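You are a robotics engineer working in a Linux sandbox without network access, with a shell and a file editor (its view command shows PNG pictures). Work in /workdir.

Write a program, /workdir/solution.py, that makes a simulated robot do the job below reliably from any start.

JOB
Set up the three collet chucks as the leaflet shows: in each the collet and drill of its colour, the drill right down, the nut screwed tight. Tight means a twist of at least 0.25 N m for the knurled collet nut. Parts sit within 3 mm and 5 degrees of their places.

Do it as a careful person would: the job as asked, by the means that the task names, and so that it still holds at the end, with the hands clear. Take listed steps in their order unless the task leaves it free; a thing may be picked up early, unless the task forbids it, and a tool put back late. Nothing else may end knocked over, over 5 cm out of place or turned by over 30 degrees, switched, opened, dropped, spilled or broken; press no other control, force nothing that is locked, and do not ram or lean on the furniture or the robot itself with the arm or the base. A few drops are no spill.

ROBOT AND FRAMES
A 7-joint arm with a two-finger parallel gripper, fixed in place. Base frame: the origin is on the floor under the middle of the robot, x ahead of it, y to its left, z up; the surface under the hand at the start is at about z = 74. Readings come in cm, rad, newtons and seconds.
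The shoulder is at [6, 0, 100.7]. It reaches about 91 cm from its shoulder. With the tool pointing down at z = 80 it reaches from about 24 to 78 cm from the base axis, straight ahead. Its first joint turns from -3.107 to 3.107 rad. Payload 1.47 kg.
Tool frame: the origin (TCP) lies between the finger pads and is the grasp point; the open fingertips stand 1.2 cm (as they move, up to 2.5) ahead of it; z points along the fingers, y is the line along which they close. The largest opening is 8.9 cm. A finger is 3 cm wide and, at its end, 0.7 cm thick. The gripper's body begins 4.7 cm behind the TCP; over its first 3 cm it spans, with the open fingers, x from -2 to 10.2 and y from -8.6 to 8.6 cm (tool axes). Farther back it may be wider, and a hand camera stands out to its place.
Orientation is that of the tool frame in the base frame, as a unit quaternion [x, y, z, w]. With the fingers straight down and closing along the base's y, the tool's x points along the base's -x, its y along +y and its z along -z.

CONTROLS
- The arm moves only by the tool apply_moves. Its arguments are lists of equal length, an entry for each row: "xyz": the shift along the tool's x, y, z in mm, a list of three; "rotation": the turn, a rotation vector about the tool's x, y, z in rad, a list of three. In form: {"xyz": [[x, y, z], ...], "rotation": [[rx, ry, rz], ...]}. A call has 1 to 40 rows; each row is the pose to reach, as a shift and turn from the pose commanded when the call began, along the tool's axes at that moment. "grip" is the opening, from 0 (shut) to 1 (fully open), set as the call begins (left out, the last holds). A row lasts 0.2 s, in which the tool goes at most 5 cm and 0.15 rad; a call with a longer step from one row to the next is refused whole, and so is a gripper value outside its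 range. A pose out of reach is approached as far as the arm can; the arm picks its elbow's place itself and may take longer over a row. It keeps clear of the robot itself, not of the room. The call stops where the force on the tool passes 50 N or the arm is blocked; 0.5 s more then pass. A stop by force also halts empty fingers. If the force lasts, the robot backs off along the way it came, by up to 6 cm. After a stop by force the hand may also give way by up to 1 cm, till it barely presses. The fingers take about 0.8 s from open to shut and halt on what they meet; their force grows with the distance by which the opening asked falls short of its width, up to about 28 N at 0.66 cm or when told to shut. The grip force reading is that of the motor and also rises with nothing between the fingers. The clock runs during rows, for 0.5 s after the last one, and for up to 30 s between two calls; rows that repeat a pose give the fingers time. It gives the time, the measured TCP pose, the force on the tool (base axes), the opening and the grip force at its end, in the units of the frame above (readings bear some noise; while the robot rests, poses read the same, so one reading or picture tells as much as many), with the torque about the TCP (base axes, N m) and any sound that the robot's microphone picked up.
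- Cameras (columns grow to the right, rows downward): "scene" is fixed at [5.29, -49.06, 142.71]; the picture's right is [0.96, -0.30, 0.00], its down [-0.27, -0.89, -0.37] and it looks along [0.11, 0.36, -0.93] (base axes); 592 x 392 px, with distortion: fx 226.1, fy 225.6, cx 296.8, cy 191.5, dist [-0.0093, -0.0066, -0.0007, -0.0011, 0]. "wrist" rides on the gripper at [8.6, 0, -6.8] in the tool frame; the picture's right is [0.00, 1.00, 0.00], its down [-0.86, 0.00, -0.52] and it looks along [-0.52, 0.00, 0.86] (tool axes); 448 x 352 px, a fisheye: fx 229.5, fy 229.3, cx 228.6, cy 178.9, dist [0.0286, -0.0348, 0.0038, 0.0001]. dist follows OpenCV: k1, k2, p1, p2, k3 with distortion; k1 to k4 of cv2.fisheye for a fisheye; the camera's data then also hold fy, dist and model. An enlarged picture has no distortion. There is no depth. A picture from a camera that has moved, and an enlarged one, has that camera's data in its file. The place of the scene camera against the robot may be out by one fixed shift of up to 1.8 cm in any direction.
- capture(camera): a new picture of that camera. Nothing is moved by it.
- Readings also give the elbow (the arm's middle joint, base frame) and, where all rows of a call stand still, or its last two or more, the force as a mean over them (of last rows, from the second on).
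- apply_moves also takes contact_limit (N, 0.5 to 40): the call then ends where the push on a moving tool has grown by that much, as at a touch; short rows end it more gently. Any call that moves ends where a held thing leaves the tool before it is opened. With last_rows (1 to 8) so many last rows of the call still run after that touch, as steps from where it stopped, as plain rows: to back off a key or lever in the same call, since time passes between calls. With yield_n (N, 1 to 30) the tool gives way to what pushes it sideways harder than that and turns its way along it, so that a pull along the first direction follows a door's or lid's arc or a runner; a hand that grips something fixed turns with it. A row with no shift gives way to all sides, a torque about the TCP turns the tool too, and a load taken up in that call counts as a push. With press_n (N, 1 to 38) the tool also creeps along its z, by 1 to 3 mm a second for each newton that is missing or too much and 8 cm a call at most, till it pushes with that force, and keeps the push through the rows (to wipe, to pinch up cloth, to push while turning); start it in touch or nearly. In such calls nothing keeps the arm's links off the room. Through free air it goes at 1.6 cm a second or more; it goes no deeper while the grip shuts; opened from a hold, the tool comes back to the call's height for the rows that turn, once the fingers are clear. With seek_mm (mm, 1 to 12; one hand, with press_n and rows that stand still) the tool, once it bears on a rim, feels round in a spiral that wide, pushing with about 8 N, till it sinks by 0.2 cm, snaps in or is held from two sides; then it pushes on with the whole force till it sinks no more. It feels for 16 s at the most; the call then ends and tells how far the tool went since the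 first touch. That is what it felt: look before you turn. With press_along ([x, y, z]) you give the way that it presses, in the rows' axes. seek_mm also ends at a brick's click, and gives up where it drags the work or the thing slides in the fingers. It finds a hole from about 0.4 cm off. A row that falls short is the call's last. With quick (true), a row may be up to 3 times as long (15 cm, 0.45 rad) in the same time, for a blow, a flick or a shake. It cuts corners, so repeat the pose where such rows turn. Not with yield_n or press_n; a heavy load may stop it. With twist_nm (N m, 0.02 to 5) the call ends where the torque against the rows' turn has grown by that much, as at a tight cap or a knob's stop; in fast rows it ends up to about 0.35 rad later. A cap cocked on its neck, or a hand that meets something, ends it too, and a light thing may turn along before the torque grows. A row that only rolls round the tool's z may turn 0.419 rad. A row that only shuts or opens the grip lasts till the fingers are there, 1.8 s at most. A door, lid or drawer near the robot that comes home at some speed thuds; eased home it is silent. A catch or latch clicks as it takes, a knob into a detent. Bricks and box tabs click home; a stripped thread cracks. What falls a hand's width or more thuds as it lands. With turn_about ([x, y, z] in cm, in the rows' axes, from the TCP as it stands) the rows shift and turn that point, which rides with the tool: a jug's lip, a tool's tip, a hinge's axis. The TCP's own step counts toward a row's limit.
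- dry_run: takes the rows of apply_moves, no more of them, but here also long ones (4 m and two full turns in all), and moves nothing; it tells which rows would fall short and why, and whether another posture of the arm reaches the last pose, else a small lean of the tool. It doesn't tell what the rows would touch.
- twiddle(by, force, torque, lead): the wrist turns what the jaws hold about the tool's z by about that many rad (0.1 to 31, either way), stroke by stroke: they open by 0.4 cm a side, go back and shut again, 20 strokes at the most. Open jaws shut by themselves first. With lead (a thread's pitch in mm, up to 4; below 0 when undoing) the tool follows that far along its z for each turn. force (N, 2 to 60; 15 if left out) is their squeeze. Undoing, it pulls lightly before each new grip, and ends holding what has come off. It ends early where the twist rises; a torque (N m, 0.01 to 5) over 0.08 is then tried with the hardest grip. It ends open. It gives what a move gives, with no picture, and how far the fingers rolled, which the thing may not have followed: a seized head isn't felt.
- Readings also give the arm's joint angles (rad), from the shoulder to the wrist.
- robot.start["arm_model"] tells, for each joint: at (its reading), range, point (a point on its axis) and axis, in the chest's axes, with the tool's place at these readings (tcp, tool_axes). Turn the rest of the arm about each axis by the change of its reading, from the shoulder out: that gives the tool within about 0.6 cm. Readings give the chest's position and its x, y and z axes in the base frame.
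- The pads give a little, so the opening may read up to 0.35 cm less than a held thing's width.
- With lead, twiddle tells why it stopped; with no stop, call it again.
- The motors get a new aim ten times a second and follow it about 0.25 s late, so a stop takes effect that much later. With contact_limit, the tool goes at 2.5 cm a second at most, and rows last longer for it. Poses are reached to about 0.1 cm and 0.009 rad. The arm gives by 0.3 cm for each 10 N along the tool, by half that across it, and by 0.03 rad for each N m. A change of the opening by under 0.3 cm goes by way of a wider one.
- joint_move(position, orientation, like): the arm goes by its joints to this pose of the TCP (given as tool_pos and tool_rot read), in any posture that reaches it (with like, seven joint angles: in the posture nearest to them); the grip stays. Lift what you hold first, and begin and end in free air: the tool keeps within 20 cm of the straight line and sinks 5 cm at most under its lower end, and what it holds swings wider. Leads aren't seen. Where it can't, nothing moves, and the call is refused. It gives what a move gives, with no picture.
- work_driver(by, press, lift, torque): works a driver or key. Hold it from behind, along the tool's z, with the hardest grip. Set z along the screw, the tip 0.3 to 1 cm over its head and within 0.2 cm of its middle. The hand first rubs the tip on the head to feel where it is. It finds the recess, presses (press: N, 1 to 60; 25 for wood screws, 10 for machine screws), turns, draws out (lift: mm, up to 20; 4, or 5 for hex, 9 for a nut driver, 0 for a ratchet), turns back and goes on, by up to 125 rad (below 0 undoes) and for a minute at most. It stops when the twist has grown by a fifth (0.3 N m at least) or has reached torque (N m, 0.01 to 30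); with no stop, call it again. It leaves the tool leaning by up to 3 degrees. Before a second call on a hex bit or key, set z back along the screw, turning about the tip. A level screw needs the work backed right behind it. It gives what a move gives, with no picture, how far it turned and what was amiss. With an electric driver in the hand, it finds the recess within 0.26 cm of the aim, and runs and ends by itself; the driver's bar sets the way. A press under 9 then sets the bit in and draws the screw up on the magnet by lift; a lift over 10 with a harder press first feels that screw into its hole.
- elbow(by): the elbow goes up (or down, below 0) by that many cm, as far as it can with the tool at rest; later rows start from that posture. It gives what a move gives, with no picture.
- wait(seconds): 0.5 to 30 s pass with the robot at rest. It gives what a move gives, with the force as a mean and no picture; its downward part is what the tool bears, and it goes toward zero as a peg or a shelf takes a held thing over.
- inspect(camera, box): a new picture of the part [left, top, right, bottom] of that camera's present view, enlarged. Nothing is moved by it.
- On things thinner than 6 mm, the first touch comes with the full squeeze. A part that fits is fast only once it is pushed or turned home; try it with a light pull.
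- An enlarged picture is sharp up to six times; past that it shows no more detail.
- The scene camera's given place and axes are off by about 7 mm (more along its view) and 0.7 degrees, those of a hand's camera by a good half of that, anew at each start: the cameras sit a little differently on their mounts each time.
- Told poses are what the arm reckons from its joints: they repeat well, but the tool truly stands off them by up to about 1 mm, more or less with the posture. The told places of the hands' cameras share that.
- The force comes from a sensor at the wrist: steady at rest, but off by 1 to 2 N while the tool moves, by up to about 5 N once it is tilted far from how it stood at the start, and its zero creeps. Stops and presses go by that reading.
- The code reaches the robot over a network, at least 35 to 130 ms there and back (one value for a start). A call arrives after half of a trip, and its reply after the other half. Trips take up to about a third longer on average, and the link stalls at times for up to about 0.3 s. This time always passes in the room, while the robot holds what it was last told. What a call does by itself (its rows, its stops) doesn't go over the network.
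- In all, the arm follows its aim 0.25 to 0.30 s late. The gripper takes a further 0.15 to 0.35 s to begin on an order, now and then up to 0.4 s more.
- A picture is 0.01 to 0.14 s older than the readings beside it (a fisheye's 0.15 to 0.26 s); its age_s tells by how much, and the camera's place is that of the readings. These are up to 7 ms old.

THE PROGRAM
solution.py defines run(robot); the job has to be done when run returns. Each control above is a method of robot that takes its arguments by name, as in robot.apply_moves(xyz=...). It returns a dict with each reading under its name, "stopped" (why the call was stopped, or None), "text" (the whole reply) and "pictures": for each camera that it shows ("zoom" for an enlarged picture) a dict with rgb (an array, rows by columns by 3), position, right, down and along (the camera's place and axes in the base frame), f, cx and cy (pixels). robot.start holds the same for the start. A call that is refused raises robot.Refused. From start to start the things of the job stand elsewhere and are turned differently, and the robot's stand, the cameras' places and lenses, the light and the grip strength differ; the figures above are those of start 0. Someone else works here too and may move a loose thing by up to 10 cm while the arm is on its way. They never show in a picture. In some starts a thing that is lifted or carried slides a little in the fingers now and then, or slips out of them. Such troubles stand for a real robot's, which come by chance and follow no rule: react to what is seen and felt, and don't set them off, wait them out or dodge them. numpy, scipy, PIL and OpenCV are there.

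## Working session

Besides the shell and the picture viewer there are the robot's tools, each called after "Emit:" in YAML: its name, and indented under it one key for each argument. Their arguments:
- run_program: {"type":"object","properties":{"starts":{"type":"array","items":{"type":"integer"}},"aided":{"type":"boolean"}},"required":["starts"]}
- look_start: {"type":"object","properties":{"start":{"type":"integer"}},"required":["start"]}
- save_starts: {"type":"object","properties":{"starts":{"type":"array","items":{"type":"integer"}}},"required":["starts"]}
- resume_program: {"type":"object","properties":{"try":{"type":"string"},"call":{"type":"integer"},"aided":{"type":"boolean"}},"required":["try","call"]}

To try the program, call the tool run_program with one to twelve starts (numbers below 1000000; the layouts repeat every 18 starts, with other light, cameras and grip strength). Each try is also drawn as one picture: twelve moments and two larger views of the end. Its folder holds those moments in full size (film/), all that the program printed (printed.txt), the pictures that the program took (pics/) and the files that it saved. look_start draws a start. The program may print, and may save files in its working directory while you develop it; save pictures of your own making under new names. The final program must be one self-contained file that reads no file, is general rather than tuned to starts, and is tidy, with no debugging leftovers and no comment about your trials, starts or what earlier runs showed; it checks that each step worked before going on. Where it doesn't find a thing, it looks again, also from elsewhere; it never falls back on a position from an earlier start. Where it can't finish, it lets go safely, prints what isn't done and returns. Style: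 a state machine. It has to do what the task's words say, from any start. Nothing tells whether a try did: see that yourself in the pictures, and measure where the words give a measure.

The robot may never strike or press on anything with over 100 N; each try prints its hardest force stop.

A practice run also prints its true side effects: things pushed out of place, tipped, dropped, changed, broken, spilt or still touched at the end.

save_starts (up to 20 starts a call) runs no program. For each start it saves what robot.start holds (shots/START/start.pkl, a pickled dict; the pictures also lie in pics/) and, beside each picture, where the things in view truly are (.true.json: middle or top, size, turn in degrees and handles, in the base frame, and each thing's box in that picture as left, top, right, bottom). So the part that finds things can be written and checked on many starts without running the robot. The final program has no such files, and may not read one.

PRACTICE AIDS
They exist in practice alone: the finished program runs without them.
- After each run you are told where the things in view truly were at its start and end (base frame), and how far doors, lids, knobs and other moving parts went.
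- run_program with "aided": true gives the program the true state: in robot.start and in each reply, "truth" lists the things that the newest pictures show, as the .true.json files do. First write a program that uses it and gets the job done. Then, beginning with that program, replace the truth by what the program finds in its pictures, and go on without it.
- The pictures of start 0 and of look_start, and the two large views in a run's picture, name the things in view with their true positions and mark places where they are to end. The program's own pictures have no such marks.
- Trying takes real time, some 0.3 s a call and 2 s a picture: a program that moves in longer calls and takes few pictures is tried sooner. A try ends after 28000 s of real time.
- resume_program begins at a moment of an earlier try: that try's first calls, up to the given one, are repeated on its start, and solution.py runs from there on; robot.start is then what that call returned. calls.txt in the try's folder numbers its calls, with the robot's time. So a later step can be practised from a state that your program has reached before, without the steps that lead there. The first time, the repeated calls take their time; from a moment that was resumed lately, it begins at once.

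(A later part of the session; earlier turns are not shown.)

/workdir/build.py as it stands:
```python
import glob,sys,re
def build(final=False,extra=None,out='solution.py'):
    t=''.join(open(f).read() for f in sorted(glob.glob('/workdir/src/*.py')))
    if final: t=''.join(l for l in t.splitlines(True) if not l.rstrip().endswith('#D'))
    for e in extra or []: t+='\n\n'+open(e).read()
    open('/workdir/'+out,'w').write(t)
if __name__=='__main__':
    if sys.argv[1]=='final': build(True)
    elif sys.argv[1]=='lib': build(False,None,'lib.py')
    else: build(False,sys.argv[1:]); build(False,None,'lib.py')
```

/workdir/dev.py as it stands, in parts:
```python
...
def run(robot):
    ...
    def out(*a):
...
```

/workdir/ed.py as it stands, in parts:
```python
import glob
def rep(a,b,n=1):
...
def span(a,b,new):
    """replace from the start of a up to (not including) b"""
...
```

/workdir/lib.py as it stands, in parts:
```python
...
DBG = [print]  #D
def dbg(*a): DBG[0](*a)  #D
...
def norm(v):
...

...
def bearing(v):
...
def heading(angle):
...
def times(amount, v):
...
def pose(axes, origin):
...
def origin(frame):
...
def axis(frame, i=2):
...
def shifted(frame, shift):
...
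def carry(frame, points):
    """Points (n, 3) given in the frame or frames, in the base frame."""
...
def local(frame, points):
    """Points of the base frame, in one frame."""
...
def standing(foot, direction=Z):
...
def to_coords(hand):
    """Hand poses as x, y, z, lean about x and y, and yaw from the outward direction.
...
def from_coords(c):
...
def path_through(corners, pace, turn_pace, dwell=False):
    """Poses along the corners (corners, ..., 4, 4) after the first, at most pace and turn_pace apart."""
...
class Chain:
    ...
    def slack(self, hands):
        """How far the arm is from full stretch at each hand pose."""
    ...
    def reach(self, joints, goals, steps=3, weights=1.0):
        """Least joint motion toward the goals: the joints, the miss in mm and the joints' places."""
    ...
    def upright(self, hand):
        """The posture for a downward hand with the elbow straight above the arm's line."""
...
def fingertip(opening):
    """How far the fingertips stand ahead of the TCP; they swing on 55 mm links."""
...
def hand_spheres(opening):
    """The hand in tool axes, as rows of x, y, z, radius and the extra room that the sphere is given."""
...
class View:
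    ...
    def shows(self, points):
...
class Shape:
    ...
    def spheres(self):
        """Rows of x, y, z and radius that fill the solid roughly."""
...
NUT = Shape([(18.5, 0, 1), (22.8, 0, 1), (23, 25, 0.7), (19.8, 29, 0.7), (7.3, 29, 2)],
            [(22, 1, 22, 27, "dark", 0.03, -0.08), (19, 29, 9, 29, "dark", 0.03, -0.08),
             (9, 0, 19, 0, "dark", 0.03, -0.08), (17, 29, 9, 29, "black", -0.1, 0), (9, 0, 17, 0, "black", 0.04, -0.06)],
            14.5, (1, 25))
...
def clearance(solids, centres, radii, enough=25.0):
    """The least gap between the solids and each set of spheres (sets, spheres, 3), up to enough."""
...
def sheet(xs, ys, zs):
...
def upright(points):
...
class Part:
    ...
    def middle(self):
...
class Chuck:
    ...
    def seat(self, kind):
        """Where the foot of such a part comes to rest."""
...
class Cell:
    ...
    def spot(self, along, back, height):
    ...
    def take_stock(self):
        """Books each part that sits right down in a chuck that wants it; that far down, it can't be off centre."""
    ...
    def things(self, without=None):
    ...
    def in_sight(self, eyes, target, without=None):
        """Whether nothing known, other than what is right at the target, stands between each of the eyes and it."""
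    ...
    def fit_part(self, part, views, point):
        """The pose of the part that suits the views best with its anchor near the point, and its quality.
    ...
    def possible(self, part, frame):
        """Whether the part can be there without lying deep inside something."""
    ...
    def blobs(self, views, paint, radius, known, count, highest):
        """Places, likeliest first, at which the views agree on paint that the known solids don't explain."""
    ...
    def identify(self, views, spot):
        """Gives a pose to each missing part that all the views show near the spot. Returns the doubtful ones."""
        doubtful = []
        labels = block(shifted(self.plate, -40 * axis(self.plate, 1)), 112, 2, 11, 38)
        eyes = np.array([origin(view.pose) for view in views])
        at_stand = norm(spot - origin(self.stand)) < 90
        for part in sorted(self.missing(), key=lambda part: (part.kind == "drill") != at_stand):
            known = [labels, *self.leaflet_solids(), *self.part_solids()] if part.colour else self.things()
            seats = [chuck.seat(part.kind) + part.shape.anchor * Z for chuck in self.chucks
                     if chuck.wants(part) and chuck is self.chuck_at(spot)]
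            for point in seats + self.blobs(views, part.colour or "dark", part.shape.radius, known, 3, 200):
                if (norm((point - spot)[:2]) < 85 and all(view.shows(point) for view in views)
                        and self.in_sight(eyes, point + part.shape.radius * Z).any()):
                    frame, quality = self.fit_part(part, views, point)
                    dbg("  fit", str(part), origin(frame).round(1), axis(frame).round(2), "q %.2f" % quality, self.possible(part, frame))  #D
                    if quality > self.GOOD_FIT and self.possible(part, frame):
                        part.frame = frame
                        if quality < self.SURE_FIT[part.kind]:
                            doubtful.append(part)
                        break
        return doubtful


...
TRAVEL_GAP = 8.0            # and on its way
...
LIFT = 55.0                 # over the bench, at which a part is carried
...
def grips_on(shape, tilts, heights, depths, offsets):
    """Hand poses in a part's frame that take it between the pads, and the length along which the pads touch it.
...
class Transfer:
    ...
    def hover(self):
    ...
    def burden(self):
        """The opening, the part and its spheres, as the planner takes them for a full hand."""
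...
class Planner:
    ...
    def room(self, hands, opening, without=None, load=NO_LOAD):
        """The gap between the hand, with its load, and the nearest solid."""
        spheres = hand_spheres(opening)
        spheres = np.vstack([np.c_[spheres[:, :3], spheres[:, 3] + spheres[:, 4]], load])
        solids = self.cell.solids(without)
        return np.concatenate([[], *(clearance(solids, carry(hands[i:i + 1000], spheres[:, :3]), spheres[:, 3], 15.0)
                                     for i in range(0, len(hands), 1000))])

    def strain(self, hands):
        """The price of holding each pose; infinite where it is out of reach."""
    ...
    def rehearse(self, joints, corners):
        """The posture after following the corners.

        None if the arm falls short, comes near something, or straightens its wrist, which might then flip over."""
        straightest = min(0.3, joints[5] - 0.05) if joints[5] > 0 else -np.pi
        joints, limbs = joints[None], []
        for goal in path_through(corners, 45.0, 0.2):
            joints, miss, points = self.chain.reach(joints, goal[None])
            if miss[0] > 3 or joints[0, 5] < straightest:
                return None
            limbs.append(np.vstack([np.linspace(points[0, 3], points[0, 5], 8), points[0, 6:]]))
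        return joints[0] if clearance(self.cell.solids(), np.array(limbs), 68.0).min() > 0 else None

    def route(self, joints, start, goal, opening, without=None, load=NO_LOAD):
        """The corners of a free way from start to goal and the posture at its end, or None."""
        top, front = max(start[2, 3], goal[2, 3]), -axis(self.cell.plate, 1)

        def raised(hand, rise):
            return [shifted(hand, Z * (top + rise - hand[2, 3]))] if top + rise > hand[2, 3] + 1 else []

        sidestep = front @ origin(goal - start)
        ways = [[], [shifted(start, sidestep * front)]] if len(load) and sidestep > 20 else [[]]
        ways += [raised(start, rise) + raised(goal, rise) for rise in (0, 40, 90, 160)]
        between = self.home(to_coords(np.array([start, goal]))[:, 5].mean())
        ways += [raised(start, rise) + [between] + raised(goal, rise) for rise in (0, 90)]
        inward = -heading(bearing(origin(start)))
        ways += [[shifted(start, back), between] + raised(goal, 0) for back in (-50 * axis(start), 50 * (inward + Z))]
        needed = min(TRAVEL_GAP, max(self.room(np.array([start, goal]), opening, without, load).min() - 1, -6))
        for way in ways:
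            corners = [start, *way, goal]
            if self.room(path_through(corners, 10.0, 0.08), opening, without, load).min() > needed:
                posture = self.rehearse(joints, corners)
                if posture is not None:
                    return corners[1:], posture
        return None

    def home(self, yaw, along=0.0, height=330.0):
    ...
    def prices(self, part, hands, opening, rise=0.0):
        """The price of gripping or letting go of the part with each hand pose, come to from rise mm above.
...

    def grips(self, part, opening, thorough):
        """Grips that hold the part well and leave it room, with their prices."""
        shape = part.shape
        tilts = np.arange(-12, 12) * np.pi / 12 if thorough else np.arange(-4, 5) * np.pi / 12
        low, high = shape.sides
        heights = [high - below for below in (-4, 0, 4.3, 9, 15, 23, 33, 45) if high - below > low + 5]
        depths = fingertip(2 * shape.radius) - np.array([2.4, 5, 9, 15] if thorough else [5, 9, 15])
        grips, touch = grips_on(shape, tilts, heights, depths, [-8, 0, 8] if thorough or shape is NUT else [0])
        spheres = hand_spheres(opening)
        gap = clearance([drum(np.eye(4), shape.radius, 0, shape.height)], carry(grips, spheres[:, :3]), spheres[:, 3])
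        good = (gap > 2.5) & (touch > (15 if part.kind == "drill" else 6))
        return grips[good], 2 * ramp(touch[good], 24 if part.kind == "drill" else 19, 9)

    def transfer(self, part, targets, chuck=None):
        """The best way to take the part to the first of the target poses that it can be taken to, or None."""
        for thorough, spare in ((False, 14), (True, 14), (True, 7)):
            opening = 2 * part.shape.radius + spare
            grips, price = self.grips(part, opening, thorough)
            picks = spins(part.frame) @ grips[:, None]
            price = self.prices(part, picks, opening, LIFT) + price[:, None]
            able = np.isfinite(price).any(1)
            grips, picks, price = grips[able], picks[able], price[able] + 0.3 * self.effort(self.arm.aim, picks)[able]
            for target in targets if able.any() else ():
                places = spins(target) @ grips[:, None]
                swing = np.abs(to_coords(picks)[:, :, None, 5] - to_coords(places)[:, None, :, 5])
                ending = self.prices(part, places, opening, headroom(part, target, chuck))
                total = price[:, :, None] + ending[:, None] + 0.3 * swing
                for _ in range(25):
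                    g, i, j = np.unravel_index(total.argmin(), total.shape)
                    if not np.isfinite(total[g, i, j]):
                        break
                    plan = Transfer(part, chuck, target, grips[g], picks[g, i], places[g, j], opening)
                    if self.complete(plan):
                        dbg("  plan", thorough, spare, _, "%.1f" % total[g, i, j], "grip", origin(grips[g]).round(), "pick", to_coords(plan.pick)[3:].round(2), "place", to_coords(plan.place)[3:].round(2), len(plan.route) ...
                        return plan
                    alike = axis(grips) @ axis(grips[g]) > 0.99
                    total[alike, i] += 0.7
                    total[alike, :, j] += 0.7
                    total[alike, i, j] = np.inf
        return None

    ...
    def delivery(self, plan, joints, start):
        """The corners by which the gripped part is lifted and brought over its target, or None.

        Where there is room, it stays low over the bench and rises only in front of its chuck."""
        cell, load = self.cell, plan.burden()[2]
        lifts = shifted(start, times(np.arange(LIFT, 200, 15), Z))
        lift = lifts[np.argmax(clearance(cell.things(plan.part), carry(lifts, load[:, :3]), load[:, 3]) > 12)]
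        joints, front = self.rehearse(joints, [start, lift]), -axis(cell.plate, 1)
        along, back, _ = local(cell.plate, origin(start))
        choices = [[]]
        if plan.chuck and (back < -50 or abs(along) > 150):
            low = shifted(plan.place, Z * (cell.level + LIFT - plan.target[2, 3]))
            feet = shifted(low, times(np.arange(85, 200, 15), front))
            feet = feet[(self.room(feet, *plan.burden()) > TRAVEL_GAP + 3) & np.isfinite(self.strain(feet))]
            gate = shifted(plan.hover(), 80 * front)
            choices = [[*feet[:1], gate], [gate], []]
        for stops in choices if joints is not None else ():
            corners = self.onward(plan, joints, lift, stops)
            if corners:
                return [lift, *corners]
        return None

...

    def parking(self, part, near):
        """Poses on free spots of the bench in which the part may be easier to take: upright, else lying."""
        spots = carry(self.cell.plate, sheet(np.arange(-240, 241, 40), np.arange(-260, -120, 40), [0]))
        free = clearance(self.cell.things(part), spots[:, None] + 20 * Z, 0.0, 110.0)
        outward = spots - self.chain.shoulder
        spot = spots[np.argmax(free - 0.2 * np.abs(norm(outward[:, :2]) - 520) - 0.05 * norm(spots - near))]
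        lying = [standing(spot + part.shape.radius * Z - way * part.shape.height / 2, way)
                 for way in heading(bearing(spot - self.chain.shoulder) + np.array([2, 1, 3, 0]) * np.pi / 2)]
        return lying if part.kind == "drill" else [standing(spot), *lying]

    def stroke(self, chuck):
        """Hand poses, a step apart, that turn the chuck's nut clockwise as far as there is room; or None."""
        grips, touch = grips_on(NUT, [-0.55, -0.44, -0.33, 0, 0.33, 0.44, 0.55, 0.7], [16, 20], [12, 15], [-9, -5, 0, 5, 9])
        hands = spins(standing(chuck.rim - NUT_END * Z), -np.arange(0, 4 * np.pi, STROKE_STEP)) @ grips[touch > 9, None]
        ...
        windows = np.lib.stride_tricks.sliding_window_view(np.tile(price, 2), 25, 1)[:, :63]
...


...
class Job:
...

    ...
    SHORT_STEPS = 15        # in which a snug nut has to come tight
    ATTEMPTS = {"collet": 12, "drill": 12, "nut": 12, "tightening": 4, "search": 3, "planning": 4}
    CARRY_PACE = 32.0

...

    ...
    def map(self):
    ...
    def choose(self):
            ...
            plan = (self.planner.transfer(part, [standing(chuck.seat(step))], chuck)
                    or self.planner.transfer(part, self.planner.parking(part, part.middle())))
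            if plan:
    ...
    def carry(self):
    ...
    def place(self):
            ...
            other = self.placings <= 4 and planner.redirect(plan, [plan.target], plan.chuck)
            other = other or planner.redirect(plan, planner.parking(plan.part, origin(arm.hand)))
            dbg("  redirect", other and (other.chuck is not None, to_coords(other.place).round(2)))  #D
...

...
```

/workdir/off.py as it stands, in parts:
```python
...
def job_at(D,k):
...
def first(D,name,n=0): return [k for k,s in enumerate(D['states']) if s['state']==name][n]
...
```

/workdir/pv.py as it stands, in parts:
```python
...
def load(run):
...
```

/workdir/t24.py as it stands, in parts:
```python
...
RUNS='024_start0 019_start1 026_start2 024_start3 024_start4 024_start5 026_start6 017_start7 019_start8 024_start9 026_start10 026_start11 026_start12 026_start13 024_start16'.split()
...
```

```bash
cd /workdir && python3 - <<'EOF'
from ed import *
span('    def parking(self, part, near):','    def stroke(self, chuck):','''    def parking(self, part, frame):
        """Poses on a free spot of the bench, easiest to take first, for a part that now has the given pose."""
        shape = part.shape
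        spots = carry(self.cell.plate, sheet(np.arange(-240, 241, 40), [-220, -180, -140], [0]))
        free = clearance(self.cell.things(part), spots[:, None] + 20 * Z, 0.0, 110.0)
        outward = spots - self.chain.shoulder
        best = np.argmax(free - 0.2 * np.abs(norm(outward[:, :2]) - 520) - 0.05 * norm(spots - origin(frame)))
        poses = [standing(spots[best] + shape.radius * Z - way * shape.height / 2, way)
                 for way in heading(bearing(outward[best]) + np.array([1, -1, 0]) * np.pi / 2)]
        if part.kind != "drill":
            poses = [standing(spots[best]), *poses, standing(spots[best] + shape.height * Z, -Z)]
        return [new for new in poses if axis(new) @ axis(frame) < 0.95 or norm(origin(new - frame)) > 45]

''')
rep('self.planner.parking(part, part.middle())','self.planner.parking(part, part.frame)')
rep('planner.parking(plan.part, origin(arm.hand))','planner.parking(plan.part, arm.hand @ np.linalg.inv(plan.grip))')
rep('{"collet": 12, "drill": 12, "nut": 12,','{"collet": 25, "drill": 25, "nut": 25,')
span('            for point in seats + self.blobs(','        return doubtful','''            frame, quality = None, self.GOOD_FIT
            for point in seats + self.blobs(views, part.colour or "dark", part.shape.radius, known, 3, 200):
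                if (quality < 0.8 and norm((point - spot)[:2]) < 85 and all(view.shows(point) for view in views)
                        and self.in_sight(eyes, point + part.shape.radius * Z).any()):
                    fit = self.fit_part(part, views, point)
                    dbg("  fit", str(part), origin(fit[0]).round(1), axis(fit[0]).round(2), "q %.2f" % fit[1], self.possible(part, fit[0]))  #D
                    if fit[1] > quality and self.possible(part, fit[0]):
                        frame, quality = fit
            part.frame = frame
            if frame is not None and quality < self.SURE_FIT[part.kind]:
                doubtful.append(part)
''')
EOF
python3 build.py dev.py; cat > t28.py <<'EOF'
# Monte Carlo of recovery plan chains
from off import *
from t24 import RUNS
import sys
lib.DBG[0]=lambda *a:None
cache={}
def case(seed):
    rng=np.random.default_rng(seed);run=RUNS[rng.integers(len(RUNS))]
    if run not in cache:
        D=load(run);D['log']=D['log'][:1];cache[run]=D
    D=cache[run];j=job_at(D,first(D,'CHOOSE'));P=j.planner;c=j.cell
    j.arm.aim=P.home(0);j.arm.joints=j.arm.chain.upright(j.arm.aim)
    n=rng.integers(9)
    for i in range(n):
        c.parts[i].frame=standing(c.chucks[i%3].seat(c.parts[i].kind));c.take_stock()
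    part=c.parts[n];ch=c.chucks[n%3];s=part.shape;home=local(c.plate,origin(part.frame));part.frame=None
    while True:
        u=rng.random();x0=(n%3-1)*77.5
        if u<0.5: xy=np.array([x0+rng.normal()*70,-50-rng.exponential(80)])
        elif u<0.57: xy=np.array([x0+rng.normal()*100,50+rng.exponential(50)])
        else: f=rng.random()**2;xy=home[:2]*(1-f)+f*np.array([x0,-85])+rng.normal(size=2)*50
        w=rng.choice(3,p={'collet':[.6,.2,.2],'nut':[.25,.35,.4],'drill':[1,0,0]}[part.kind])
        way=[heading(np.array(rng.uniform(0,6.28))),Z,-Z][w]
        frame=standing(c.spot(*xy,s.radius if w==0 else s.height/2)-way*s.height/2,way)
        sp=s.spheres()
        if xy[1]>-350 and clearance(c.things(),carry(frame,sp[:,:3]),sp[:,3])>0: break
    part.frame=frame
    return j,part,ch,'%d %s %s %s %s'%(seed,run[9:],part,xy.round(),(way@c.plate[:3,:3]).round(1))
if __name__=='__main__':
  for seed in (range(int(sys.argv[1]),int(sys.argv[2])) if len(sys.argv)==3 else map(int,sys.argv[1].split(','))):
    j,part,ch,txt=case(seed);P=j.planner;t0=time.time();chain=[]
    for step in range(6):
        if P.transfer(part,[standing(ch.seat(part.kind))],ch): chain.append('OK');break
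        pl=P.transfer(part,P.parking(part,part.frame))
        if not pl: chain.append('FAIL');break
        part.frame=pl.target;chain.append('%.0f'%pl.target[2,2])
    print(txt,*chain,'%.0fs'%(time.time()-t0),flush=True)
EOF
export OMP_NUM_THREADS=1 OPENBLAS_NUM_THREADS=1; timeout 560 python3 t28.py 0 60 > /tmp/a.txt 2>&1 & timeout 560 python3 t28.py 60 120 > /tmp/b.txt 2>&1; wait; cat /tmp/a.txt /tmp/b.txt | wc -l;  cat /tmp/a.txt /tmp/b.txt | grep -v '\] OK' | sed -e 's/  */ /g'
```

```text
125
4 10 nut [-208. 117.] [ 0. 0. -1.] 0 OK 6s
7 16 blue drill [ 75. -68.] [1. 0.3 0. ] FAIL 9s
8 10 blue collet [-145. -232.] [-0.4 -0.9 0. ] 0 OK 18s
9 6 nut [-116. -130.] [ 0. 0. -1.] 0 OK 18s
14 2 nut [-110. -164.] [ 0. 0. -1.] 0 OK 17s
18 13 red drill [ 403. -112.] [0.6 0.8 0. ] FAIL 5s
23 0 nut [-204. 123.] [ 0. 0. -1.] 0 OK 7s
25 7 yellow collet [-37. -77.] [-0.9 0.3 0. ] -0 OK 14s
27 0 nut [-10. -72.] [ 0. 0. -1.] -0 OK 15s
28 9 nut [-232. 147.] [ 0. 0. -1.] 0 OK 6s
29 16 red collet [ -48. -263.] [ 0. 0. -1.] 0 OK 13s
31 8 nut [120. -77.] [ 0. 0. -1.] 0 OK 9s
32 13 yellow collet [-333. -142.] [ 0. 0. -1.] -0 OK 11s
33 13 red drill [-19. 87.] [-0.8 -0.6 0. ] FAIL 14s
35 1 red drill [191. 88.] [-0.5 0.9 0. ] FAIL 6s
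39 16 yellow drill [18. 74.] [1. 0.3 0. ] FAIL 8s
40 8 nut [ -52. -122.] [ 0. 0. -1.] 0 OK 6s
42 1 nut [-25. -72.] [0.2 1. 0. ] 0 OK 5s
45 13 blue drill [91. 67.] [1. 0.2 0. ] FAIL 10s
46 7 nut [ 59. -99.] [ 0. 0. -1.] -0 OK 5s
50 11 nut [-272. 176.] [ 0. 0. -1.] -0 OK 9s
51 5 nut [ 83. -105.] [ 0. 0. -1.] 0 OK 16s
Traceback (most recent call last):
 File "/workdir/t28.py", line 31, in <module>
 j,part,ch,txt=case(seed);P=j.planner;t0=time.time();chain=[]
 ~~~~^^^^^^
 File "/workdir/t28.py", line 16, in case
 part=c.parts[n];ch=c.chucks[n%3];s=part.shape;home=local(c.plate,origin(part.frame));part.frame=None
 ~~~~~~^^^^^^^^^^^^
 File "/workdir/lib.py", line 78, in origin
 return frame[..., :3, 3]
 ~~~~~^^^^^^^^^^^^
TypeError: 'NoneType' object is not subscriptable
60 2 blue collet [ 134. -204.] [ 0. 0. -1.] 0 OK 30s
61 6 red drill [303. 3.] [-0.8 0.6 0. ] FAIL 6s
65 2 red collet [-66. -91.] [-0.4 0.9 0. ] 0 OK 22s
68 7 yellow drill [-148. 79.] [ 1. -0. 0.] FAIL 17s
69 0 blue drill [344. 132.] [0.4 0.9 0. ] FAIL 1s
71 16 blue collet [-65. 114.] [0.9 0.4 0. ] 1 OK 9s
72 16 nut [-406. 90.] [ 0. 0. -1.] 0 OK 8s
74 2 nut [151. 71.] [0. 0. 1.] FAIL 39s
75 9 yellow collet [ 28. -203.] [ 0. 0. -1.] 0 OK 12s
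82 10 nut [-172. 71.] [ 0. 0. -1.] 0 OK 9s
83 11 blue collet [ 75. -92.] [-0.7 -0.7 0. ] 1 OK 27s
85 10 red collet [-143. -202.] [ 0. 0. -1.] 0 OK 12s
88 7 yellow collet [-130. -131.] [-0.9 0.5 0. ] 1 OK 8s
90 9 red drill [ 19. -112.] [0.6 0.8 0. ] 0 OK 8s
91 11 blue collet [-39. -60.] [ 0. 0. -1.] -0 OK 16s
93 16 nut [195. 115.] [ 0. 0. -1.] 0 OK 3s
94 0 blue collet [ 2. -70.] [ 0.9 -0.4 0. ] -0 OK 15s
96 12 nut [-175. 27.] [ 0. 0. -1.] 0 OK 14s
103 8 blue collet [ 123. -148.] [ 0. 0. -1.] 0 OK 10s
104 10 nut [-208. 207.] [ 0. 0. -1.] 0 OK 4s
105 4 blue drill [238. 97.] [0.8 0.6 0. ] FAIL 2s
112 2 yellow collet [-124. -119.] [0.3 1. 0. ] 0 OK 19s
114 2 nut [-140. -111.] [ 0. 0. -1.] 0 OK 18s
116 3 yellow collet [-108. -93.] [-1. -0.3 0. ] 0 OK 14s
117 1 nut [-273. 114.] [ 0. 0. -1.] -0 OK 6s
```

```bash
cd /workdir && python3 - <<'EOF'
from ed import *
span('    def grips(self, part, opening, thorough):','        spheres = hand_spheres(opening)\n        gap = clearance([drum','''    def grips(self, part, opening, thorough, least_touch):
        """Grips that touch the part over the given length or more and leave it room, with their prices."""
        shape = part.shape
        tilts = np.arange(-12, 12) * np.pi / 12 if thorough else np.arange(-4, 5) * np.pi / 12
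        low, high = shape.sides
        heights = [high - below for below in (-4, 0, 4.3, 9, 15, 23, 33, 45, 60, 80) if high - below > low + 5]
        depths = fingertip(2 * shape.radius) - np.array([2.4, 5, 9, 15] if thorough else [5, 9, 15])
        offsets = [-14, -8, 0, 8, 14] if least_touch < 5 else [-8, 0, 8] if thorough or shape is NUT else [0]
        grips, touch = grips_on(shape, tilts, heights, depths, offsets)
''')
rep('(touch > (15 if part.kind == "drill" else 6))','(touch >= least_touch)')
rep('''        for thorough, spare in ((False, 14), (True, 14), (True, 7)):
''','''        firm = 16 if part.kind == "drill" else 7
        for thorough, spare, least_touch in ((False, 14, firm), (True, 14, firm), (True, 7, firm if chuck else 2)):
''')
rep('self.grips(part, opening, thorough)','self.grips(part, opening, thorough, least_touch)')
rep('gate = shifted(plan.hover(), 80 * front)','gate = shifted(plan.hover(), 79 * front)')
rep('CARRY_PACE = 32.0','CARRY_PACE = 40.0')
EOF
python3 build.py dev.py; sed -i "s/    n=rng.integers(9)/    n=rng.integers(9)\n    if c.parts[n].frame is None: n=0/" t28.py;  export OMP_NUM_THREADS=1 OPENBLAS_NUM_THREADS=1; python3 t28.py 7,18,33,35,39,45 > /tmp/a.txt 2>&1 & python3 t28.py 61,68,69,74,105 > /tmp/b.txt 2>&1; wait; cat /tmp/a.txt /tmp/b.txt
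```

```text
7 16 blue drill [ 75. -68.] [1.  0.3 0. ] FAIL 17s
18 13 red drill [ 403. -112.] [0.6 0.8 0. ] 0 OK 9s
33 13 red drill [-19.  87.] [-0.8 -0.6  0. ] 0 OK 16s
35 1 red drill [191.  88.] [-0.5  0.9  0. ] 0 OK 14s
39 16 yellow drill [18. 74.] [1.  0.3 0. ] FAIL 19s
45 13 blue drill [91. 67.] [1.  0.2 0. ] 0 OK 35s
61 6 red drill [303.   3.] [-0.8  0.6  0. ] FAIL 11s
68 7 yellow drill [-148.   79.] [ 1. -0.  0.] 0 OK 21s
69 0 blue drill [344. 132.] [0.4 0.9 0. ] FAIL 2s
74 2 nut [151.  71.] [0. 0. 1.] 0 OK 51s
105 4 blue drill [238.  97.] [0.8 0.6 0. ] -0 OK 13s
```

```bash
cd /workdir && python3 - <<'EOF'
from ed import *
rep('np.arange(85, 200, 15), front','np.arange(110, 210, 15), front')
EOF
python3 build.py dev.py; export OMP_NUM_THREADS=1 OPENBLAS_NUM_THREADS=1; cat > t29.py <<'EOF'
from off import *
from t24 import RUNS
import sys
msgs=[];lib.DBG[0]=lambda *a:msgs.append(a)
for run in RUNS[int(sys.argv[1])::2]:
    D=load(run);j=job_at(D,first(D,'CHOOSE'));P=j.planner;c=j.cell;out=[];t=time.time()
    j.arm.aim=P.home(0);j.arm.joints=j.arm.chain.upright(j.arm.aim)
    for i,p in enumerate(c.parts):
        k=c.chucks[i%3]
        if p.frame is not None:
            pl=P.transfer(p,[standing(k.seat(p.kind))],k);out.append('%s%s/%d'%('T' if msgs[-1][1] else '',msgs[-1][4],len(pl.route)) if pl else 'NONE')
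        p.frame=standing(k.seat(p.kind));c.take_stock()
        if p.kind=='nut': s=P.stroke(k);out.append('s%d'%len(s) if s is not None else 'sNONE')
    print(run,*out,'%.0fs'%(time.time()-t),flush=True)
EOF
python3 t29.py 0 > /tmp/a.txt 2>&1 & python3 t29.py 1 > /tmp/b.txt 2>&1; wait; cat /tmp/a.txt /tmp/b.txt
```

```text
024_start0 4.4/4 4.5/4 5.5/4 1.7/6 1.2/4 1.6/4 4.1/3 s24 4.4/5 s13 4.4/6 s11 22s
026_start2 6.1/4 4.5/4 6.4/4 4.5/7 1.6/4 2.2/4 2.8/6 s23 4.4/5 s13 3.8/5 s12 28s
024_start4 5.1/4 4.4/6 2.8/5 1.6/4 2.2/4 2.6/4 s21 5.1/5 s13 3.8/5 s12 21s
026_start6 4.5/4 4.4/4 4.4/4 1.6/6 1.0/4 1.5/4 2.9/5 s23 4.4/5 s14 3.7/6 s11 20s
019_start8 4.4/4 5.8/4 4.9/4 3.1/5 1.5/5 1.6/4 2.8/5 s23 4.9/5 s13 3.7/5 s17 9s
026_start10 4.5/4 4.5/4 5.3/4 2.9/5 1.6/5 2.2/4 2.9/6 s19 4.9/5 s12 4.3/3 s13 9s
026_start12 5.3/4 4.5/4 4.4/5 3.4/6 1.6/4 1.6/4 2.9/3 s22 4.6/5 s13 3.8/5 s12 26s
024_start16 6.1/4 6.5/4 4.7/4 1.7/5 1.1/4 1.0/4 2.8/6 s21 4.6/5 s12 3.7/5 s13 14s
019_start1 4.5/4 4.5/4 4.4/5 1.6/5 1.0/4 1.0/4 2.9/5 s20 4.4/5 s12 NONE s13 12s
024_start3 4.4/4 5.3/4 4.8/4 1.7/6 1.1/4 1.0/4 2.8/6 s19 4.5/5 s12 3.8/5 s13 12s
024_start5 4.4/4 4.6/4 4.5/4 1.7/6 1.0/4 1.3/4 2.8/6 s22 4.4/5 s13 3.8/5 s12 25s
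017_start7 4.4/4 4.5/4 4.4/4 1.1/5 1.1/4 1.1/4 3.2/5 s25 5.4/6 s14 6.9/3 s25 17s
024_start9 5.5/4 4.5/4 5.0/4 1.7/6 1.0/4 1.6/4 2.8/6 s20 4.5/5 s12 4.2/6 s13 11s
026_start11 4.4/4 4.5/4 4.7/4 3.3/6 1.6/4 1.6/4 3.2/5 s24 4.7/5 s13 4.3/6 s14 21s
026_start13 4.5/4 4.5/4 6.2/4 1.2/4 1.1/4 1.0/4 3.4/3 s23 4.5/3 s13 3.8/5 s17 13s
```

```bash
cd /workdir && cat > t30.py <<'EOF'
from off import *
lib.DBG[0]=lambda *a:None
for run,n in (('019_start1',8),('024_start0',6),('026_start10',8),('026_start12',6),('026_start13',7),('026_start2',3)):
    D=load(run);j=job_at(D,first(D,'CHOOSE'));P=j.planner;c=j.cell
    j.arm.aim=P.home(0);j.arm.joints=j.arm.chain.upright(j.arm.aim)
    for i,p in enumerate(c.parts[:n]): p.frame=standing(c.chucks[i%3].seat(p.kind));c.take_stock()
    p=c.parts[n];k=c.chucks[n%3]
    pl=P.transfer(p,[standing(k.seat(p.kind))],k)
    print(run,[local(c.plate,origin(q.frame)).round() for q in c.parts[n:]],axis(p.frame))
    if pl: print('    ',*[local(c.plate,origin(h@np.linalg.inv(pl.grip))).round() for h in pl.route])
EOF
python3 t30.py
```

```text
019_start1 [array([-161.,  384.,    1.])] [ 0.02 -0.97  0.24]
024_start0 [array([-89., 104.,  -1.]), array([-396.,   45.,   -0.]), array([-207.,   47.,   -1.])] [0.01 0.   1.  ]
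     [-89. 104.  54.] [-89. 104. 179.] [-78.  -0. 179.]
026_start10 [array([-134.,  111.,   -0.])] [-0. -0.  1.]
     [-134.  111.   55.] [-134.  111.  201.] [ 78.  -0. 201.]
026_start12 [array([-87., 105.,  -0.]), array([-282.,  124.,   -1.]), array([-400.,  113.,   -0.])] [ 0. -0.  1.]
     [-87. 105.  55.] [-87. 105. 179.] [-77.   0. 179.]
026_start13 [array([-137.,  127.,   -0.]), array([-357.,  140.,    0.])] [-0. -0.  1.]
     [-137.  127.   55.] [-137.  127.  191.] [  0.   0. 191.]
026_start2 [array([332.,  73.,   6.]), array([237.,  18.,   6.]), array([285.,  45.,   6.]), array([-212.,   -5.,   -0.]), array([-308.,   -6.,   -0.]), array([-460.,   60.,   -0.])] [-0. -0.  1.]
     [332.  73.  61.] [304.  32. 111.] [ -33. -158.  245.] [ -77. -110.   61.] [ -77. -110.   55.] [-77. -79. 137.] [-78.   0. 137.]
```

```bash
cd /workdir && python3 - <<'EOF'
from ed import *
span('        sidestep = front @ origin(goal - start)\n','        needed = min(TRAVEL_GAP','''        between = self.home(to_coords(np.array([start, goal]))[:, 5].mean())
        sidestep, inward = front @ origin(goal - start), -heading(bearing(origin(start)))
        ways = [[]]
        if len(load) and sidestep > 20:
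            ways += [[shifted(start, step)] for step in (sidestep * front, 100 * inward, 200 * inward)]
        ways += [raised(start, rise) + raised(goal, rise) for rise in (0, 40, 90, 160)]
        ways += [raised(start, rise) + [between] + raised(goal, rise) for rise in (0, 90)]
        ways += [[shifted(start, back), between] + raised(goal, 0) for back in (-50 * axis(start), 50 * (inward + Z))]
''')
span('        along, back, _ = local(cell.plate, origin(start))\n','        for stops in choices if joints','''        along, back, _ = local(cell.plate, origin(start))
        choices = [[]]
        if plan.chuck and (back < -50 or norm(origin(plan.place - start)[:2]) > 130):
            low = shifted(plan.place, Z * (cell.level + LIFT - plan.target[2, 3]))
            feet = shifted(low, times(np.arange(110, 210, 15), front))
            feet = feet[(self.room(feet, *plan.burden()) > TRAVEL_GAP + 3) & np.isfinite(self.strain(feet))]
            gate = shifted(plan.hover(), 79 * front)
            choices = [[*feet[:1], gate], [gate], []]
            if back > 0 and abs(along) < 190:
                beside = shifted(lift, (np.copysign(195, along) - along) * axis(cell.plate, 0))
                choices = [[beside, *feet[:1], gate], []]
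''')
rep('Where there is room, it stays low over the bench and rises only in front of its chuck.','Where there is room, it stays low over the bench, goes round the plate and rises in front of its chuck.')
EOF
python3 build.py dev.py; python3 t30.py
```

```text
019_start1 [array([-161.,  384.,    1.])] [ 0.02 -0.97  0.24]
024_start0 [array([-89., 104.,  -1.]), array([-396.,   45.,   -0.]), array([-207.,   47.,   -1.])] [0.01 0.   1.  ]
     [-89. 104.  54.] [-89. 104. 179.] [-78.  -0. 179.]
026_start10 [array([-134.,  111.,   -0.])] [-0. -0.  1.]
     [-134.  111.   55.] [-190.  111.   55.] [-190.  111.  215.] [  78. -110.  215.] [  78. -110.   55.] [ 78. -79. 201.] [ 78.  -0. 201.]
026_start12 [array([-87., 105.,  -0.]), array([-282.,  124.,   -1.]), array([-400.,  113.,   -0.])] [ 0. -0.  1.]
     [-87. 105.  55.] [-87. 105. 179.] [-77.   0. 179.]
026_start13 [array([-137.,  127.,   -0.]), array([-357.,  140.,    0.])] [-0. -0.  1.]
     [-137.  127.   55.] [-189.  127.   55.] [-189. -109.   55.] [   0. -110.   55.] [  0. -79. 191.] [  0.   0. 191.]
026_start2 [array([332.,  73.,   6.]), array([237.,  18.,   6.]), array([285.,  45.,   6.]), array([-212.,   -5.,   -0.]), array([-308.,   -6.,   -0.]), array([-460.,   60.,   -0.])] [-0. -0.  1.]
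     [332.  73.  61.] [304.  32. 111.] [ -33. -158.  245.] [ -77. -110.   61.] [ -77. -110.   55.] [-77. -79. 137.] [-78.   0. 137.]
```

```bash
cd /workdir && cat > t31.py <<'EOF'
from off import *
lib.DBG[0]=lambda *a:None
for run,n,a,b in (('026_start10',8,1,4),('026_start2',3,0,4)):
    D=load(run);j=job_at(D,first(D,'CHOOSE'));P=j.planner;c=j.cell
    j.arm.aim=P.home(0);j.arm.joints=j.arm.chain.upright(j.arm.aim)
    for i,p in enumerate(c.parts[:n]): p.frame=standing(c.chucks[i%3].seat(p.kind));c.take_stock()
    p=c.parts[n];k=c.chucks[n%3]
    pl=P.transfer(p,[standing(k.seat(p.kind))],k)
    s,g=pl.route[a],pl.route[b];front=-axis(c.plate,1)
    print(to_coords(s),to_coords(g))
    q=P.route(j.arm.joints,j.arm.aim,shifted(pl.pick,50*Z),pl.opening)[1];q=P.rehearse(q,[shifted(pl.pick,50*Z),s])[None]
    path=path_through([s,shifted(s,front*(front@origin(g-s))),g],40,0.2)
    print(P.room(path,*pl.burden()).round())
    o=[]
    for h in path:
        q,miss,pts=P.chain.reach(q,h[None]);o.append([miss[0],q[0,5],P.chain.slack(h)])
    print(np.array(o).T)
EOF
python3 t31.py
```

```text
[719.09   4.12 825.85  -0.75  -0.23  -1.29] [ 494.6  -270.76  825.85    0.39   -0.68    1.02]
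[15. 15. 15. 15. 15. 15. 15. 15. 15. 15. 15. 15. 15. 15. 15. 15.]
[[  0.     0.     0.     0.     0.     0.     0.     0.     0.     0.     0.08  19.25   0.2    0.     0.     0.  ]
 [  1.1    1.07   1.04   1.02   1.     0.99   0.79   0.58   0.36   0.15  -0.05  -0.11   0.07   0.24   0.42   0.59]
 [127.82 163.43 198.79 233.83 268.48 302.63 331.52 354.37 369.82 377.12 376.22 367.55 351.65 329.1  300.72 267.55]]
[ 149.05 -812.89  896.44   -0.52    0.02   -0.23] [ 311.2  -393.79  890.43   -0.51    0.14   -0.93]
[15. 15. 15. 15. 15. 15. 15. 15. 15. 15. 15. 15. 15. 15. 15. 15.]
[[  0.     0.     0.     0.     0.     0.     0.     0.     0.     0.     0.     0.     0.     0.     0.     0.  ]
 [  0.6    0.51   0.44   0.38   0.33   0.29   0.25   0.23   0.22   0.23   0.27   0.32   0.39   0.46   0.53   0.6 ]
 [ 43.65  71.3   98.06 123.82 148.43 175.34 200.79 224.55 246.36 265.91 282.9  297.   307.87 315.22 318.82 318.56]]
```

```bash
cd /workdir && python3 - <<'EOF'
from ed import *
rep('''        if len(load) and sidestep > 20:
            ways += [[shifted(start, step)] for step in (sidestep * front, 100 * inward, 200 * inward)]
''','''        if len(load):
            aside = [shifted(start, sidestep * front)] if sidestep > 20 else []
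            plumb = from_coords(to_coords(np.array([start, *aside, goal]))[-2:].mean(0) * [1, 1, 1, 0, 0, 1])
            ways += [aside, aside + [plumb]]
''')
rep('straightest = min(0.3, joints[5] - 0.05)','straightest = min(0.2, joints[5] - 0.05)')
EOF
python3 build.py dev.py; python3 t30.py | tail -9
```

```text
     [-89. 104.  54.] [-89. 104. 179.] [-78.  -0. 179.]
026_start10 [array([-134.,  111.,   -0.])] [-0. -0.  1.]
     [-134.  111.   55.] [-190.  111.   55.] [-190. -113.   55.] [ -64. -131.   60.] [  78. -110.   55.] [ 78. -79. 201.] [ 78.  -0. 201.]
026_start12 [array([-87., 105.,  -0.]), array([-282.,  124.,   -1.]), array([-400.,  113.,   -0.])] [ 0. -0.  1.]
     [-87. 105.  55.] [-87. 105. 179.] [-77.   0. 179.]
026_start13 [array([-137.,  127.,   -0.]), array([-357.,  140.,    0.])] [-0. -0.  1.]
     [-137.  127.   55.] [-189.  127.   55.] [-189. -109.   55.] [   0. -110.   55.] [  0. -79. 191.] [  0.   0. 191.]
026_start2 [array([332.,  73.,   6.]), array([237.,  18.,   6.]), array([285.,  45.,   6.]), array([-212.,   -5.,   -0.]), array([-308.,   -6.,   -0.]), array([-460.,   60.,   -0.])] [-0. -0.  1.]
     [332.  73.  61.] [ 332. -109.   61.] [ -77. -110.   55.] [-77. -79. 137.] [-78.   0. 137.]
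```

Emit:
run_program:
  starts: [9,10,13,12,4,1,15,17]

```text
start 9: the program ran to its end; ended at 895 s after 423 calls; force stops 0; side effects: none; picture: runs/027_start9/film.png
truly, at the start (base frame, cm): red-banded collet middle [48.1, 13.9, 76.0], turned -173.0 degrees; red-banded drill middle [53.1, -56.5, 79.3], turned -79.0 degrees; yellow-banded collet middle [60.7, 25.4, 76.0], turned -79.0 degrees; yellow-banded drill middle [51.0, -45.6, 79.9], turned -79.0 degrees; blue-banded collet middle [52.7, 1.4, 76.0], turned 18.0 degrees; blue-banded drill middle [52.0, -51.1, 80.4], turned -79.0 degrees; knurled collet nut middle [66.8, 3.2, 75.4], turned 34.0 degrees; knurled collet nut middle [77.8, 10.1, 75.4], turned 143.0 degrees; knurled collet nut middle [83.4, 20.0, 75.4], turned 174.0 degrees; leaflet middle [79.1, -28.2, 87.3], turned -102.0 degrees
truly, at the end (base frame, cm): red-banded drill middle [61.0, -11.2, 85.9], turned -45.0 degrees; yellow-banded drill middle [61.0, -19.0, 86.5], turned -55.0 degrees; blue-banded collet middle [61.0, -26.8, 83.2], turned -4.0 degrees; blue-banded drill middle [61.0, -26.8, 87.0], turned -61.0 degrees; knurled collet nut middle [61.0, -11.2, 84.3], turned 9.0 degrees; knurled collet nut middle [61.0, -19.0, 84.3], turned 94.0 degrees; knurled collet nut middle [61.0, -26.8, 84.3], turned 135.0 degrees; leaflet middle [79.1, -28.2, 87.3], turned -102.0 degrees
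All three chucks are set up and tight.

start 10: the program ran to its end; ended at 1065 s after 551 calls; force stops 0; side effects: none; picture: runs/027_start10/film.png
truly, at the start (base frame, cm): red-banded collet middle [70.4, 6.1, 76.0], turned -42.0 degrees; red-banded drill middle [69.4, -48.7, 79.3], turned -77.0 degrees; yellow-banded collet middle [57.5, 25.6, 76.0], turned -89.0 degrees; yellow-banded drill middle [67.0, -38.0, 79.9], turned -77.0 degrees; blue-banded collet middle [49.1, -4.0, 76.0], turned 127.0 degrees; blue-banded drill middle [68.2, -43.4, 80.4], turned -77.0 degrees; knurled collet nut middle [72.1, -5.7, 75.4], turned 99.0 degrees; knurled collet nut middle [83.2, 2.7, 75.4], turned -90.0 degrees; knurled collet nut middle [70.6, 13.9, 75.4], turned -72.0 degrees
truly, at the end (base frame, cm): red-banded drill middle [61.0, -11.3, 85.9], turned -30.0 degrees; yellow-banded drill middle [61.0, -19.1, 86.5], turned -65.0 degrees; blue-banded collet middle [61.0, -26.8, 83.2], turned 135.0 degrees; blue-banded drill middle [61.0, -26.8, 87.0], turned -49.0 degrees; knurled collet nut middle [61.0, -11.2, 84.3], turned 66.0 degrees; knurled collet nut middle [61.0, -19.0, 84.3], turned -137.0 degrees; knurled collet nut middle [61.0, -26.8, 84.3], turned -112.0 degrees; drill stand middle [68.2, -43.4, 75.6], turned -77.0 degrees
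All three chucks are set up and tight.

start 13: the program ran to its end; ended at 801 s after 401 calls; force stops 0; side effects: none; picture: runs/027_start13/film.png
truly, at the start (base frame, cm): red-banded collet middle [55.3, 21.1, 76.0], turned 33.0 degrees; red-banded drill middle [54.9, -45.1, 79.3], turned -127.0 degrees; yellow-banded collet middle [49.6, 33.6, 76.0], turned 162.0 degrees; yellow-banded drill middle [61.6, -36.3, 79.9], turned -127.0 degrees; blue-banded collet middle [41.9, 4.6, 76.0], turned 101.0 degrees; blue-banded drill middle [58.2, -40.7, 80.4], turned -127.0 degrees; knurled collet nut middle [70.8, -3.2, 75.4], turned -24.0 degrees; knurled collet nut middle [73.7, 4.6, 75.4], turned -51.0 degrees; knurled collet nut middle [75.0, 26.7, 75.4], turned -95.0 degrees; drill stand middle [58.2, -40.7, 75.6], turned -127.0 degrees
truly, at the end (base frame, cm): red-banded drill middle [61.0, -1.2, 85.9], turned -90.0 degrees; yellow-banded drill middle [61.0, -9.0, 86.5], turned -106.0 degrees; blue-banded collet middle [61.0, -16.8, 83.2], turned 77.0 degrees; blue-banded drill middle [61.0, -16.8, 87.0], turned -106.0 degrees; knurled collet nut middle [61.0, -1.2, 84.3], turned -43.0 degrees; knurled collet nut middle [61.0, -9.0, 84.3], turned -86.0 degrees; knurled collet nut middle [61.0, -16.8, 84.3], turned -145.0 degrees
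All three chucks are set up and tight.

start 12: the program ran to its end; ended at 1357 s after 691 calls; force stops 0; side effects: none; picture: runs/027_start12/film.png
truly, at the start (base frame, cm): red-banded collet middle [43.1, -24.1, 76.0], turned -57.0 degrees; red-banded drill middle [0.3, -79.5, 79.3], turned -106.0 degrees; yellow-banded collet middle [52.6, -23.5, 76.0], turned 105.0 degrees; yellow-banded drill middle [3.3, -68.9, 79.9], turned -106.0 degrees; blue-banded collet middle [50.5, -43.3, 76.0], turned 112.0 degrees; blue-banded drill middle [1.8, -74.2, 80.4], turned -106.0 degrees; knurled collet nut middle [43.4, -57.9, 75.4], turned 163.0 degrees; knurled collet nut middle [58.4, -45.3, 75.4], turned 177.0 degrees; knurled collet nut middle [66.0, -36.2, 75.4], turned -149.0 degrees
truly, at the end (base frame, cm): red-banded drill middle [35.2, -51.1, 85.9], turned 98.0 degrees; yellow-banded collet middle [29.7, -56.5, 83.2], turned -18.0 degrees; yellow-banded drill middle [29.7, -56.6, 86.5], turned -75.0 degrees; blue-banded collet middle [24.2, -62.0, 83.2], turned 85.0 degrees; blue-banded drill middle [24.2, -62.0, 87.0], turned -89.0 degrees; knurled collet nut middle [35.2, -51.1, 84.3], turned 138.0 degrees; knurled collet nut middle [29.7, -56.6, 84.3], turned 143.0 degrees; knurled collet nut middle [24.2, -62.1, 84.3], turned 6.0 degrees
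All three chucks are set up and tight.

start 4: the program ran to its end; ended at 973 s after 466 calls; force stops 0; side effects: none; picture: runs/027_start4/film.png
truly, at the start (base frame, cm): red-banded collet middle [29.8, -38.8, 76.0], turned -71.0 degrees; red-banded drill middle [-2.4, -79.2, 79.3], turned -149.0 degrees; yellow-banded collet middle [48.2, -28.1, 76.0], turned -139.0 degrees; yellow-banded drill middle [7.0, -73.6, 79.9], turned -149.0 degrees; blue-banded collet middle [35.8, -34.7, 76.0], turned 125.0 degrees; blue-banded drill middle [2.3, -76.4, 80.4], turned -149.0 degrees; knurled collet nut middle [45.4, -35.7, 75.4], turned -87.0 degrees; knurled collet nut middle [53.7, -42.4, 75.4], turned -99.0 degrees; knurled collet nut middle [59.1, -26.7, 75.4], turned -155.0 degrees
truly, at the end (base frame, cm): red-banded drill middle [35.2, -51.0, 85.9], turned -88.0 degrees; yellow-banded drill middle [29.7, -56.6, 86.5], turned -121.0 degrees; blue-banded collet middle [24.2, -62.1, 83.2], turned 102.0 degrees; blue-banded drill middle [24.2, -62.1, 87.0], turned 1.0 degrees; knurled collet nut middle [35.2, -51.1, 84.3], turned -126.0 degrees; knurled collet nut middle [29.7, -56.6, 84.3], turned -140.0 degrees; knurled collet nut middle [24.2, -62.1, 84.3], turned 137.0 degrees
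All three chucks are set up and tight.

start 1: the program ran to its end; ended at 926 s after 489 calls; force stops 0; side effects: none; picture: runs/027_start1/film.png
truly, at the start (base frame, cm): red-banded collet middle [56.0, 13.5, 76.0], turned -154.0 degrees; red-banded drill middle [59.5, -49.4, 79.3], turned -55.0 degrees; yellow-banded collet middle [64.4, 16.1, 76.0], turned -160.0 degrees; yellow-banded drill middle [53.2, -40.4, 79.9], turned -55.0 degrees; blue-banded collet middle [59.4, 0.8, 76.0], turned -96.0 degrees; blue-banded drill middle [56.3, -44.9, 80.4], turned -55.0 degrees; knurled collet nut middle [73.2, -0.6, 75.4], turned -140.0 degrees; knurled collet nut middle [73.2, 8.7, 75.4], turned 16.0 degrees; knurled collet nut middle [63.5, 24.5, 75.4], turned -117.0 degrees; drill stand middle [56.3, -44.9, 75.6], turned -55.0 degrees
truly, at the end (base frame, cm): red-banded drill middle [61.0, -11.3, 85.9], turned -27.0 degrees; yellow-banded drill middle [60.9, -19.0, 86.5], turned -37.0 degrees; blue-banded collet middle [61.0, -26.8, 83.2], turned -120.0 degrees; blue-banded drill middle [61.0, -26.8, 87.0], turned -34.0 degrees; knurled collet nut middle [61.0, -11.2, 84.3], turned -165.0 degrees; knurled collet nut middle [61.0, -19.0, 84.3], turned -11.0 degrees; knurled collet nut middle [61.0, -26.8, 84.3], turned 169.0 degrees; drill stand middle [56.3, -44.9, 75.6], turned -55.0 degrees
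All three chucks are set up and tight.

start 15: the program ran to its end; ended at 889 s after 458 calls; force stops 0; side effects: none; picture: runs/027_start15/film.png
truly, at the start (base frame, cm): red-banded collet middle [47.3, 18.9, 76.0], turned -56.0 degrees; red-banded drill middle [47.6, -31.3, 79.3], turned -115.0 degrees; yellow-banded collet middle [42.3, 25.1, 76.0], turned -21.0 degrees; yellow-banded drill middle [52.2, -21.3, 79.9], turned -115.0 degrees; blue-banded collet middle [73.1, 8.0, 76.0], turned -11.0 degrees; blue-banded drill middle [49.9, -26.3, 80.4], turned -115.0 degrees; knurled collet nut middle [75.8, 15.7, 75.4], turned -177.0 degrees; knurled collet nut middle [59.0, 28.9, 75.4], turned 160.0 degrees; knurled collet nut middle [59.7, 41.6, 75.4], turned -62.0 degrees; drill stand middle [49.9, -26.3, 75.6], turned -115.0 degrees
truly, at the end (base frame, cm): red-banded collet middle [61.0, 8.8, 83.2], turned -62.0 degrees; red-banded drill middle [61.0, 8.8, 85.9], turned -76.0 degrees; yellow-banded collet middle [61.0, 1.0, 83.2], turned -49.0 degrees; yellow-banded drill middle [61.0, 1.0, 86.5], turned -92.0 degrees; blue-banded collet middle [61.0, -6.8, 83.2], turned -27.0 degrees; blue-banded drill middle [61.0, -6.8, 87.0], turned -88.0 degrees; knurled collet nut middle [61.0, 8.8, 84.3], turned 179.0 degrees; knurled collet nut middle [61.0, 1.0, 84.3], turned 89.0 degrees; knurled collet nut middle [61.0, -6.8, 84.3], turned -128.0 degrees; drill stand middle [49.9, -26.3, 75.6], turned -115.0 degrees
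All three chucks are set up and tight.

start 17: the program ran to its end; ended at 1072 s after 598 calls; force stops 0; side effects: none; picture: runs/027_start17/film.png
truly, at the start (base frame, cm): red-banded collet middle [49.3, 27.3, 76.0], turned 97.0 degrees; red-banded drill middle [76.3, -29.1, 79.3], turned -53.0 degrees; yellow-banded collet middle [63.0, 25.9, 76.0], turned 78.0 degrees; yellow-banded drill middle [69.8, -20.3, 79.9], turned -53.0 degrees; blue-banded collet middle [67.1, 19.9, 76.0], turned 174.0 degrees; blue-banded drill middle [73.0, -24.7, 80.4], turned -53.0 degrees; knurled collet nut middle [76.8, 4.4, 75.4], turned 115.0 degrees; knurled collet nut middle [84.0, 22.4, 75.4], turned 32.0 degrees; knurled collet nut middle [70.1, 27.7, 75.4], turned -81.0 degrees
truly, at the end (base frame, cm): red-banded collet middle [61.0, 8.7, 83.2], turned 162.0 degrees; red-banded drill middle [61.0, 8.7, 85.9], turned -30.0 degrees; yellow-banded collet middle [61.0, 1.0, 83.2], turned 62.0 degrees; yellow-banded drill middle [61.0, 0.9, 86.5], turned -42.0 degrees; blue-banded collet middle [61.0, -6.8, 83.2], turned 151.0 degrees; blue-banded drill middle [61.0, -6.8, 87.0], turned -36.0 degrees; knurled collet nut middle [61.0, 8.8, 84.3], turned 89.0 degrees; knurled collet nut middle [61.0, -6.8, 84.3], turned 103.0 degrees; knurled collet nut middle [61.0, 1.0, 84.3], turned -126.0 degrees
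All three chucks are set up and tight.
```

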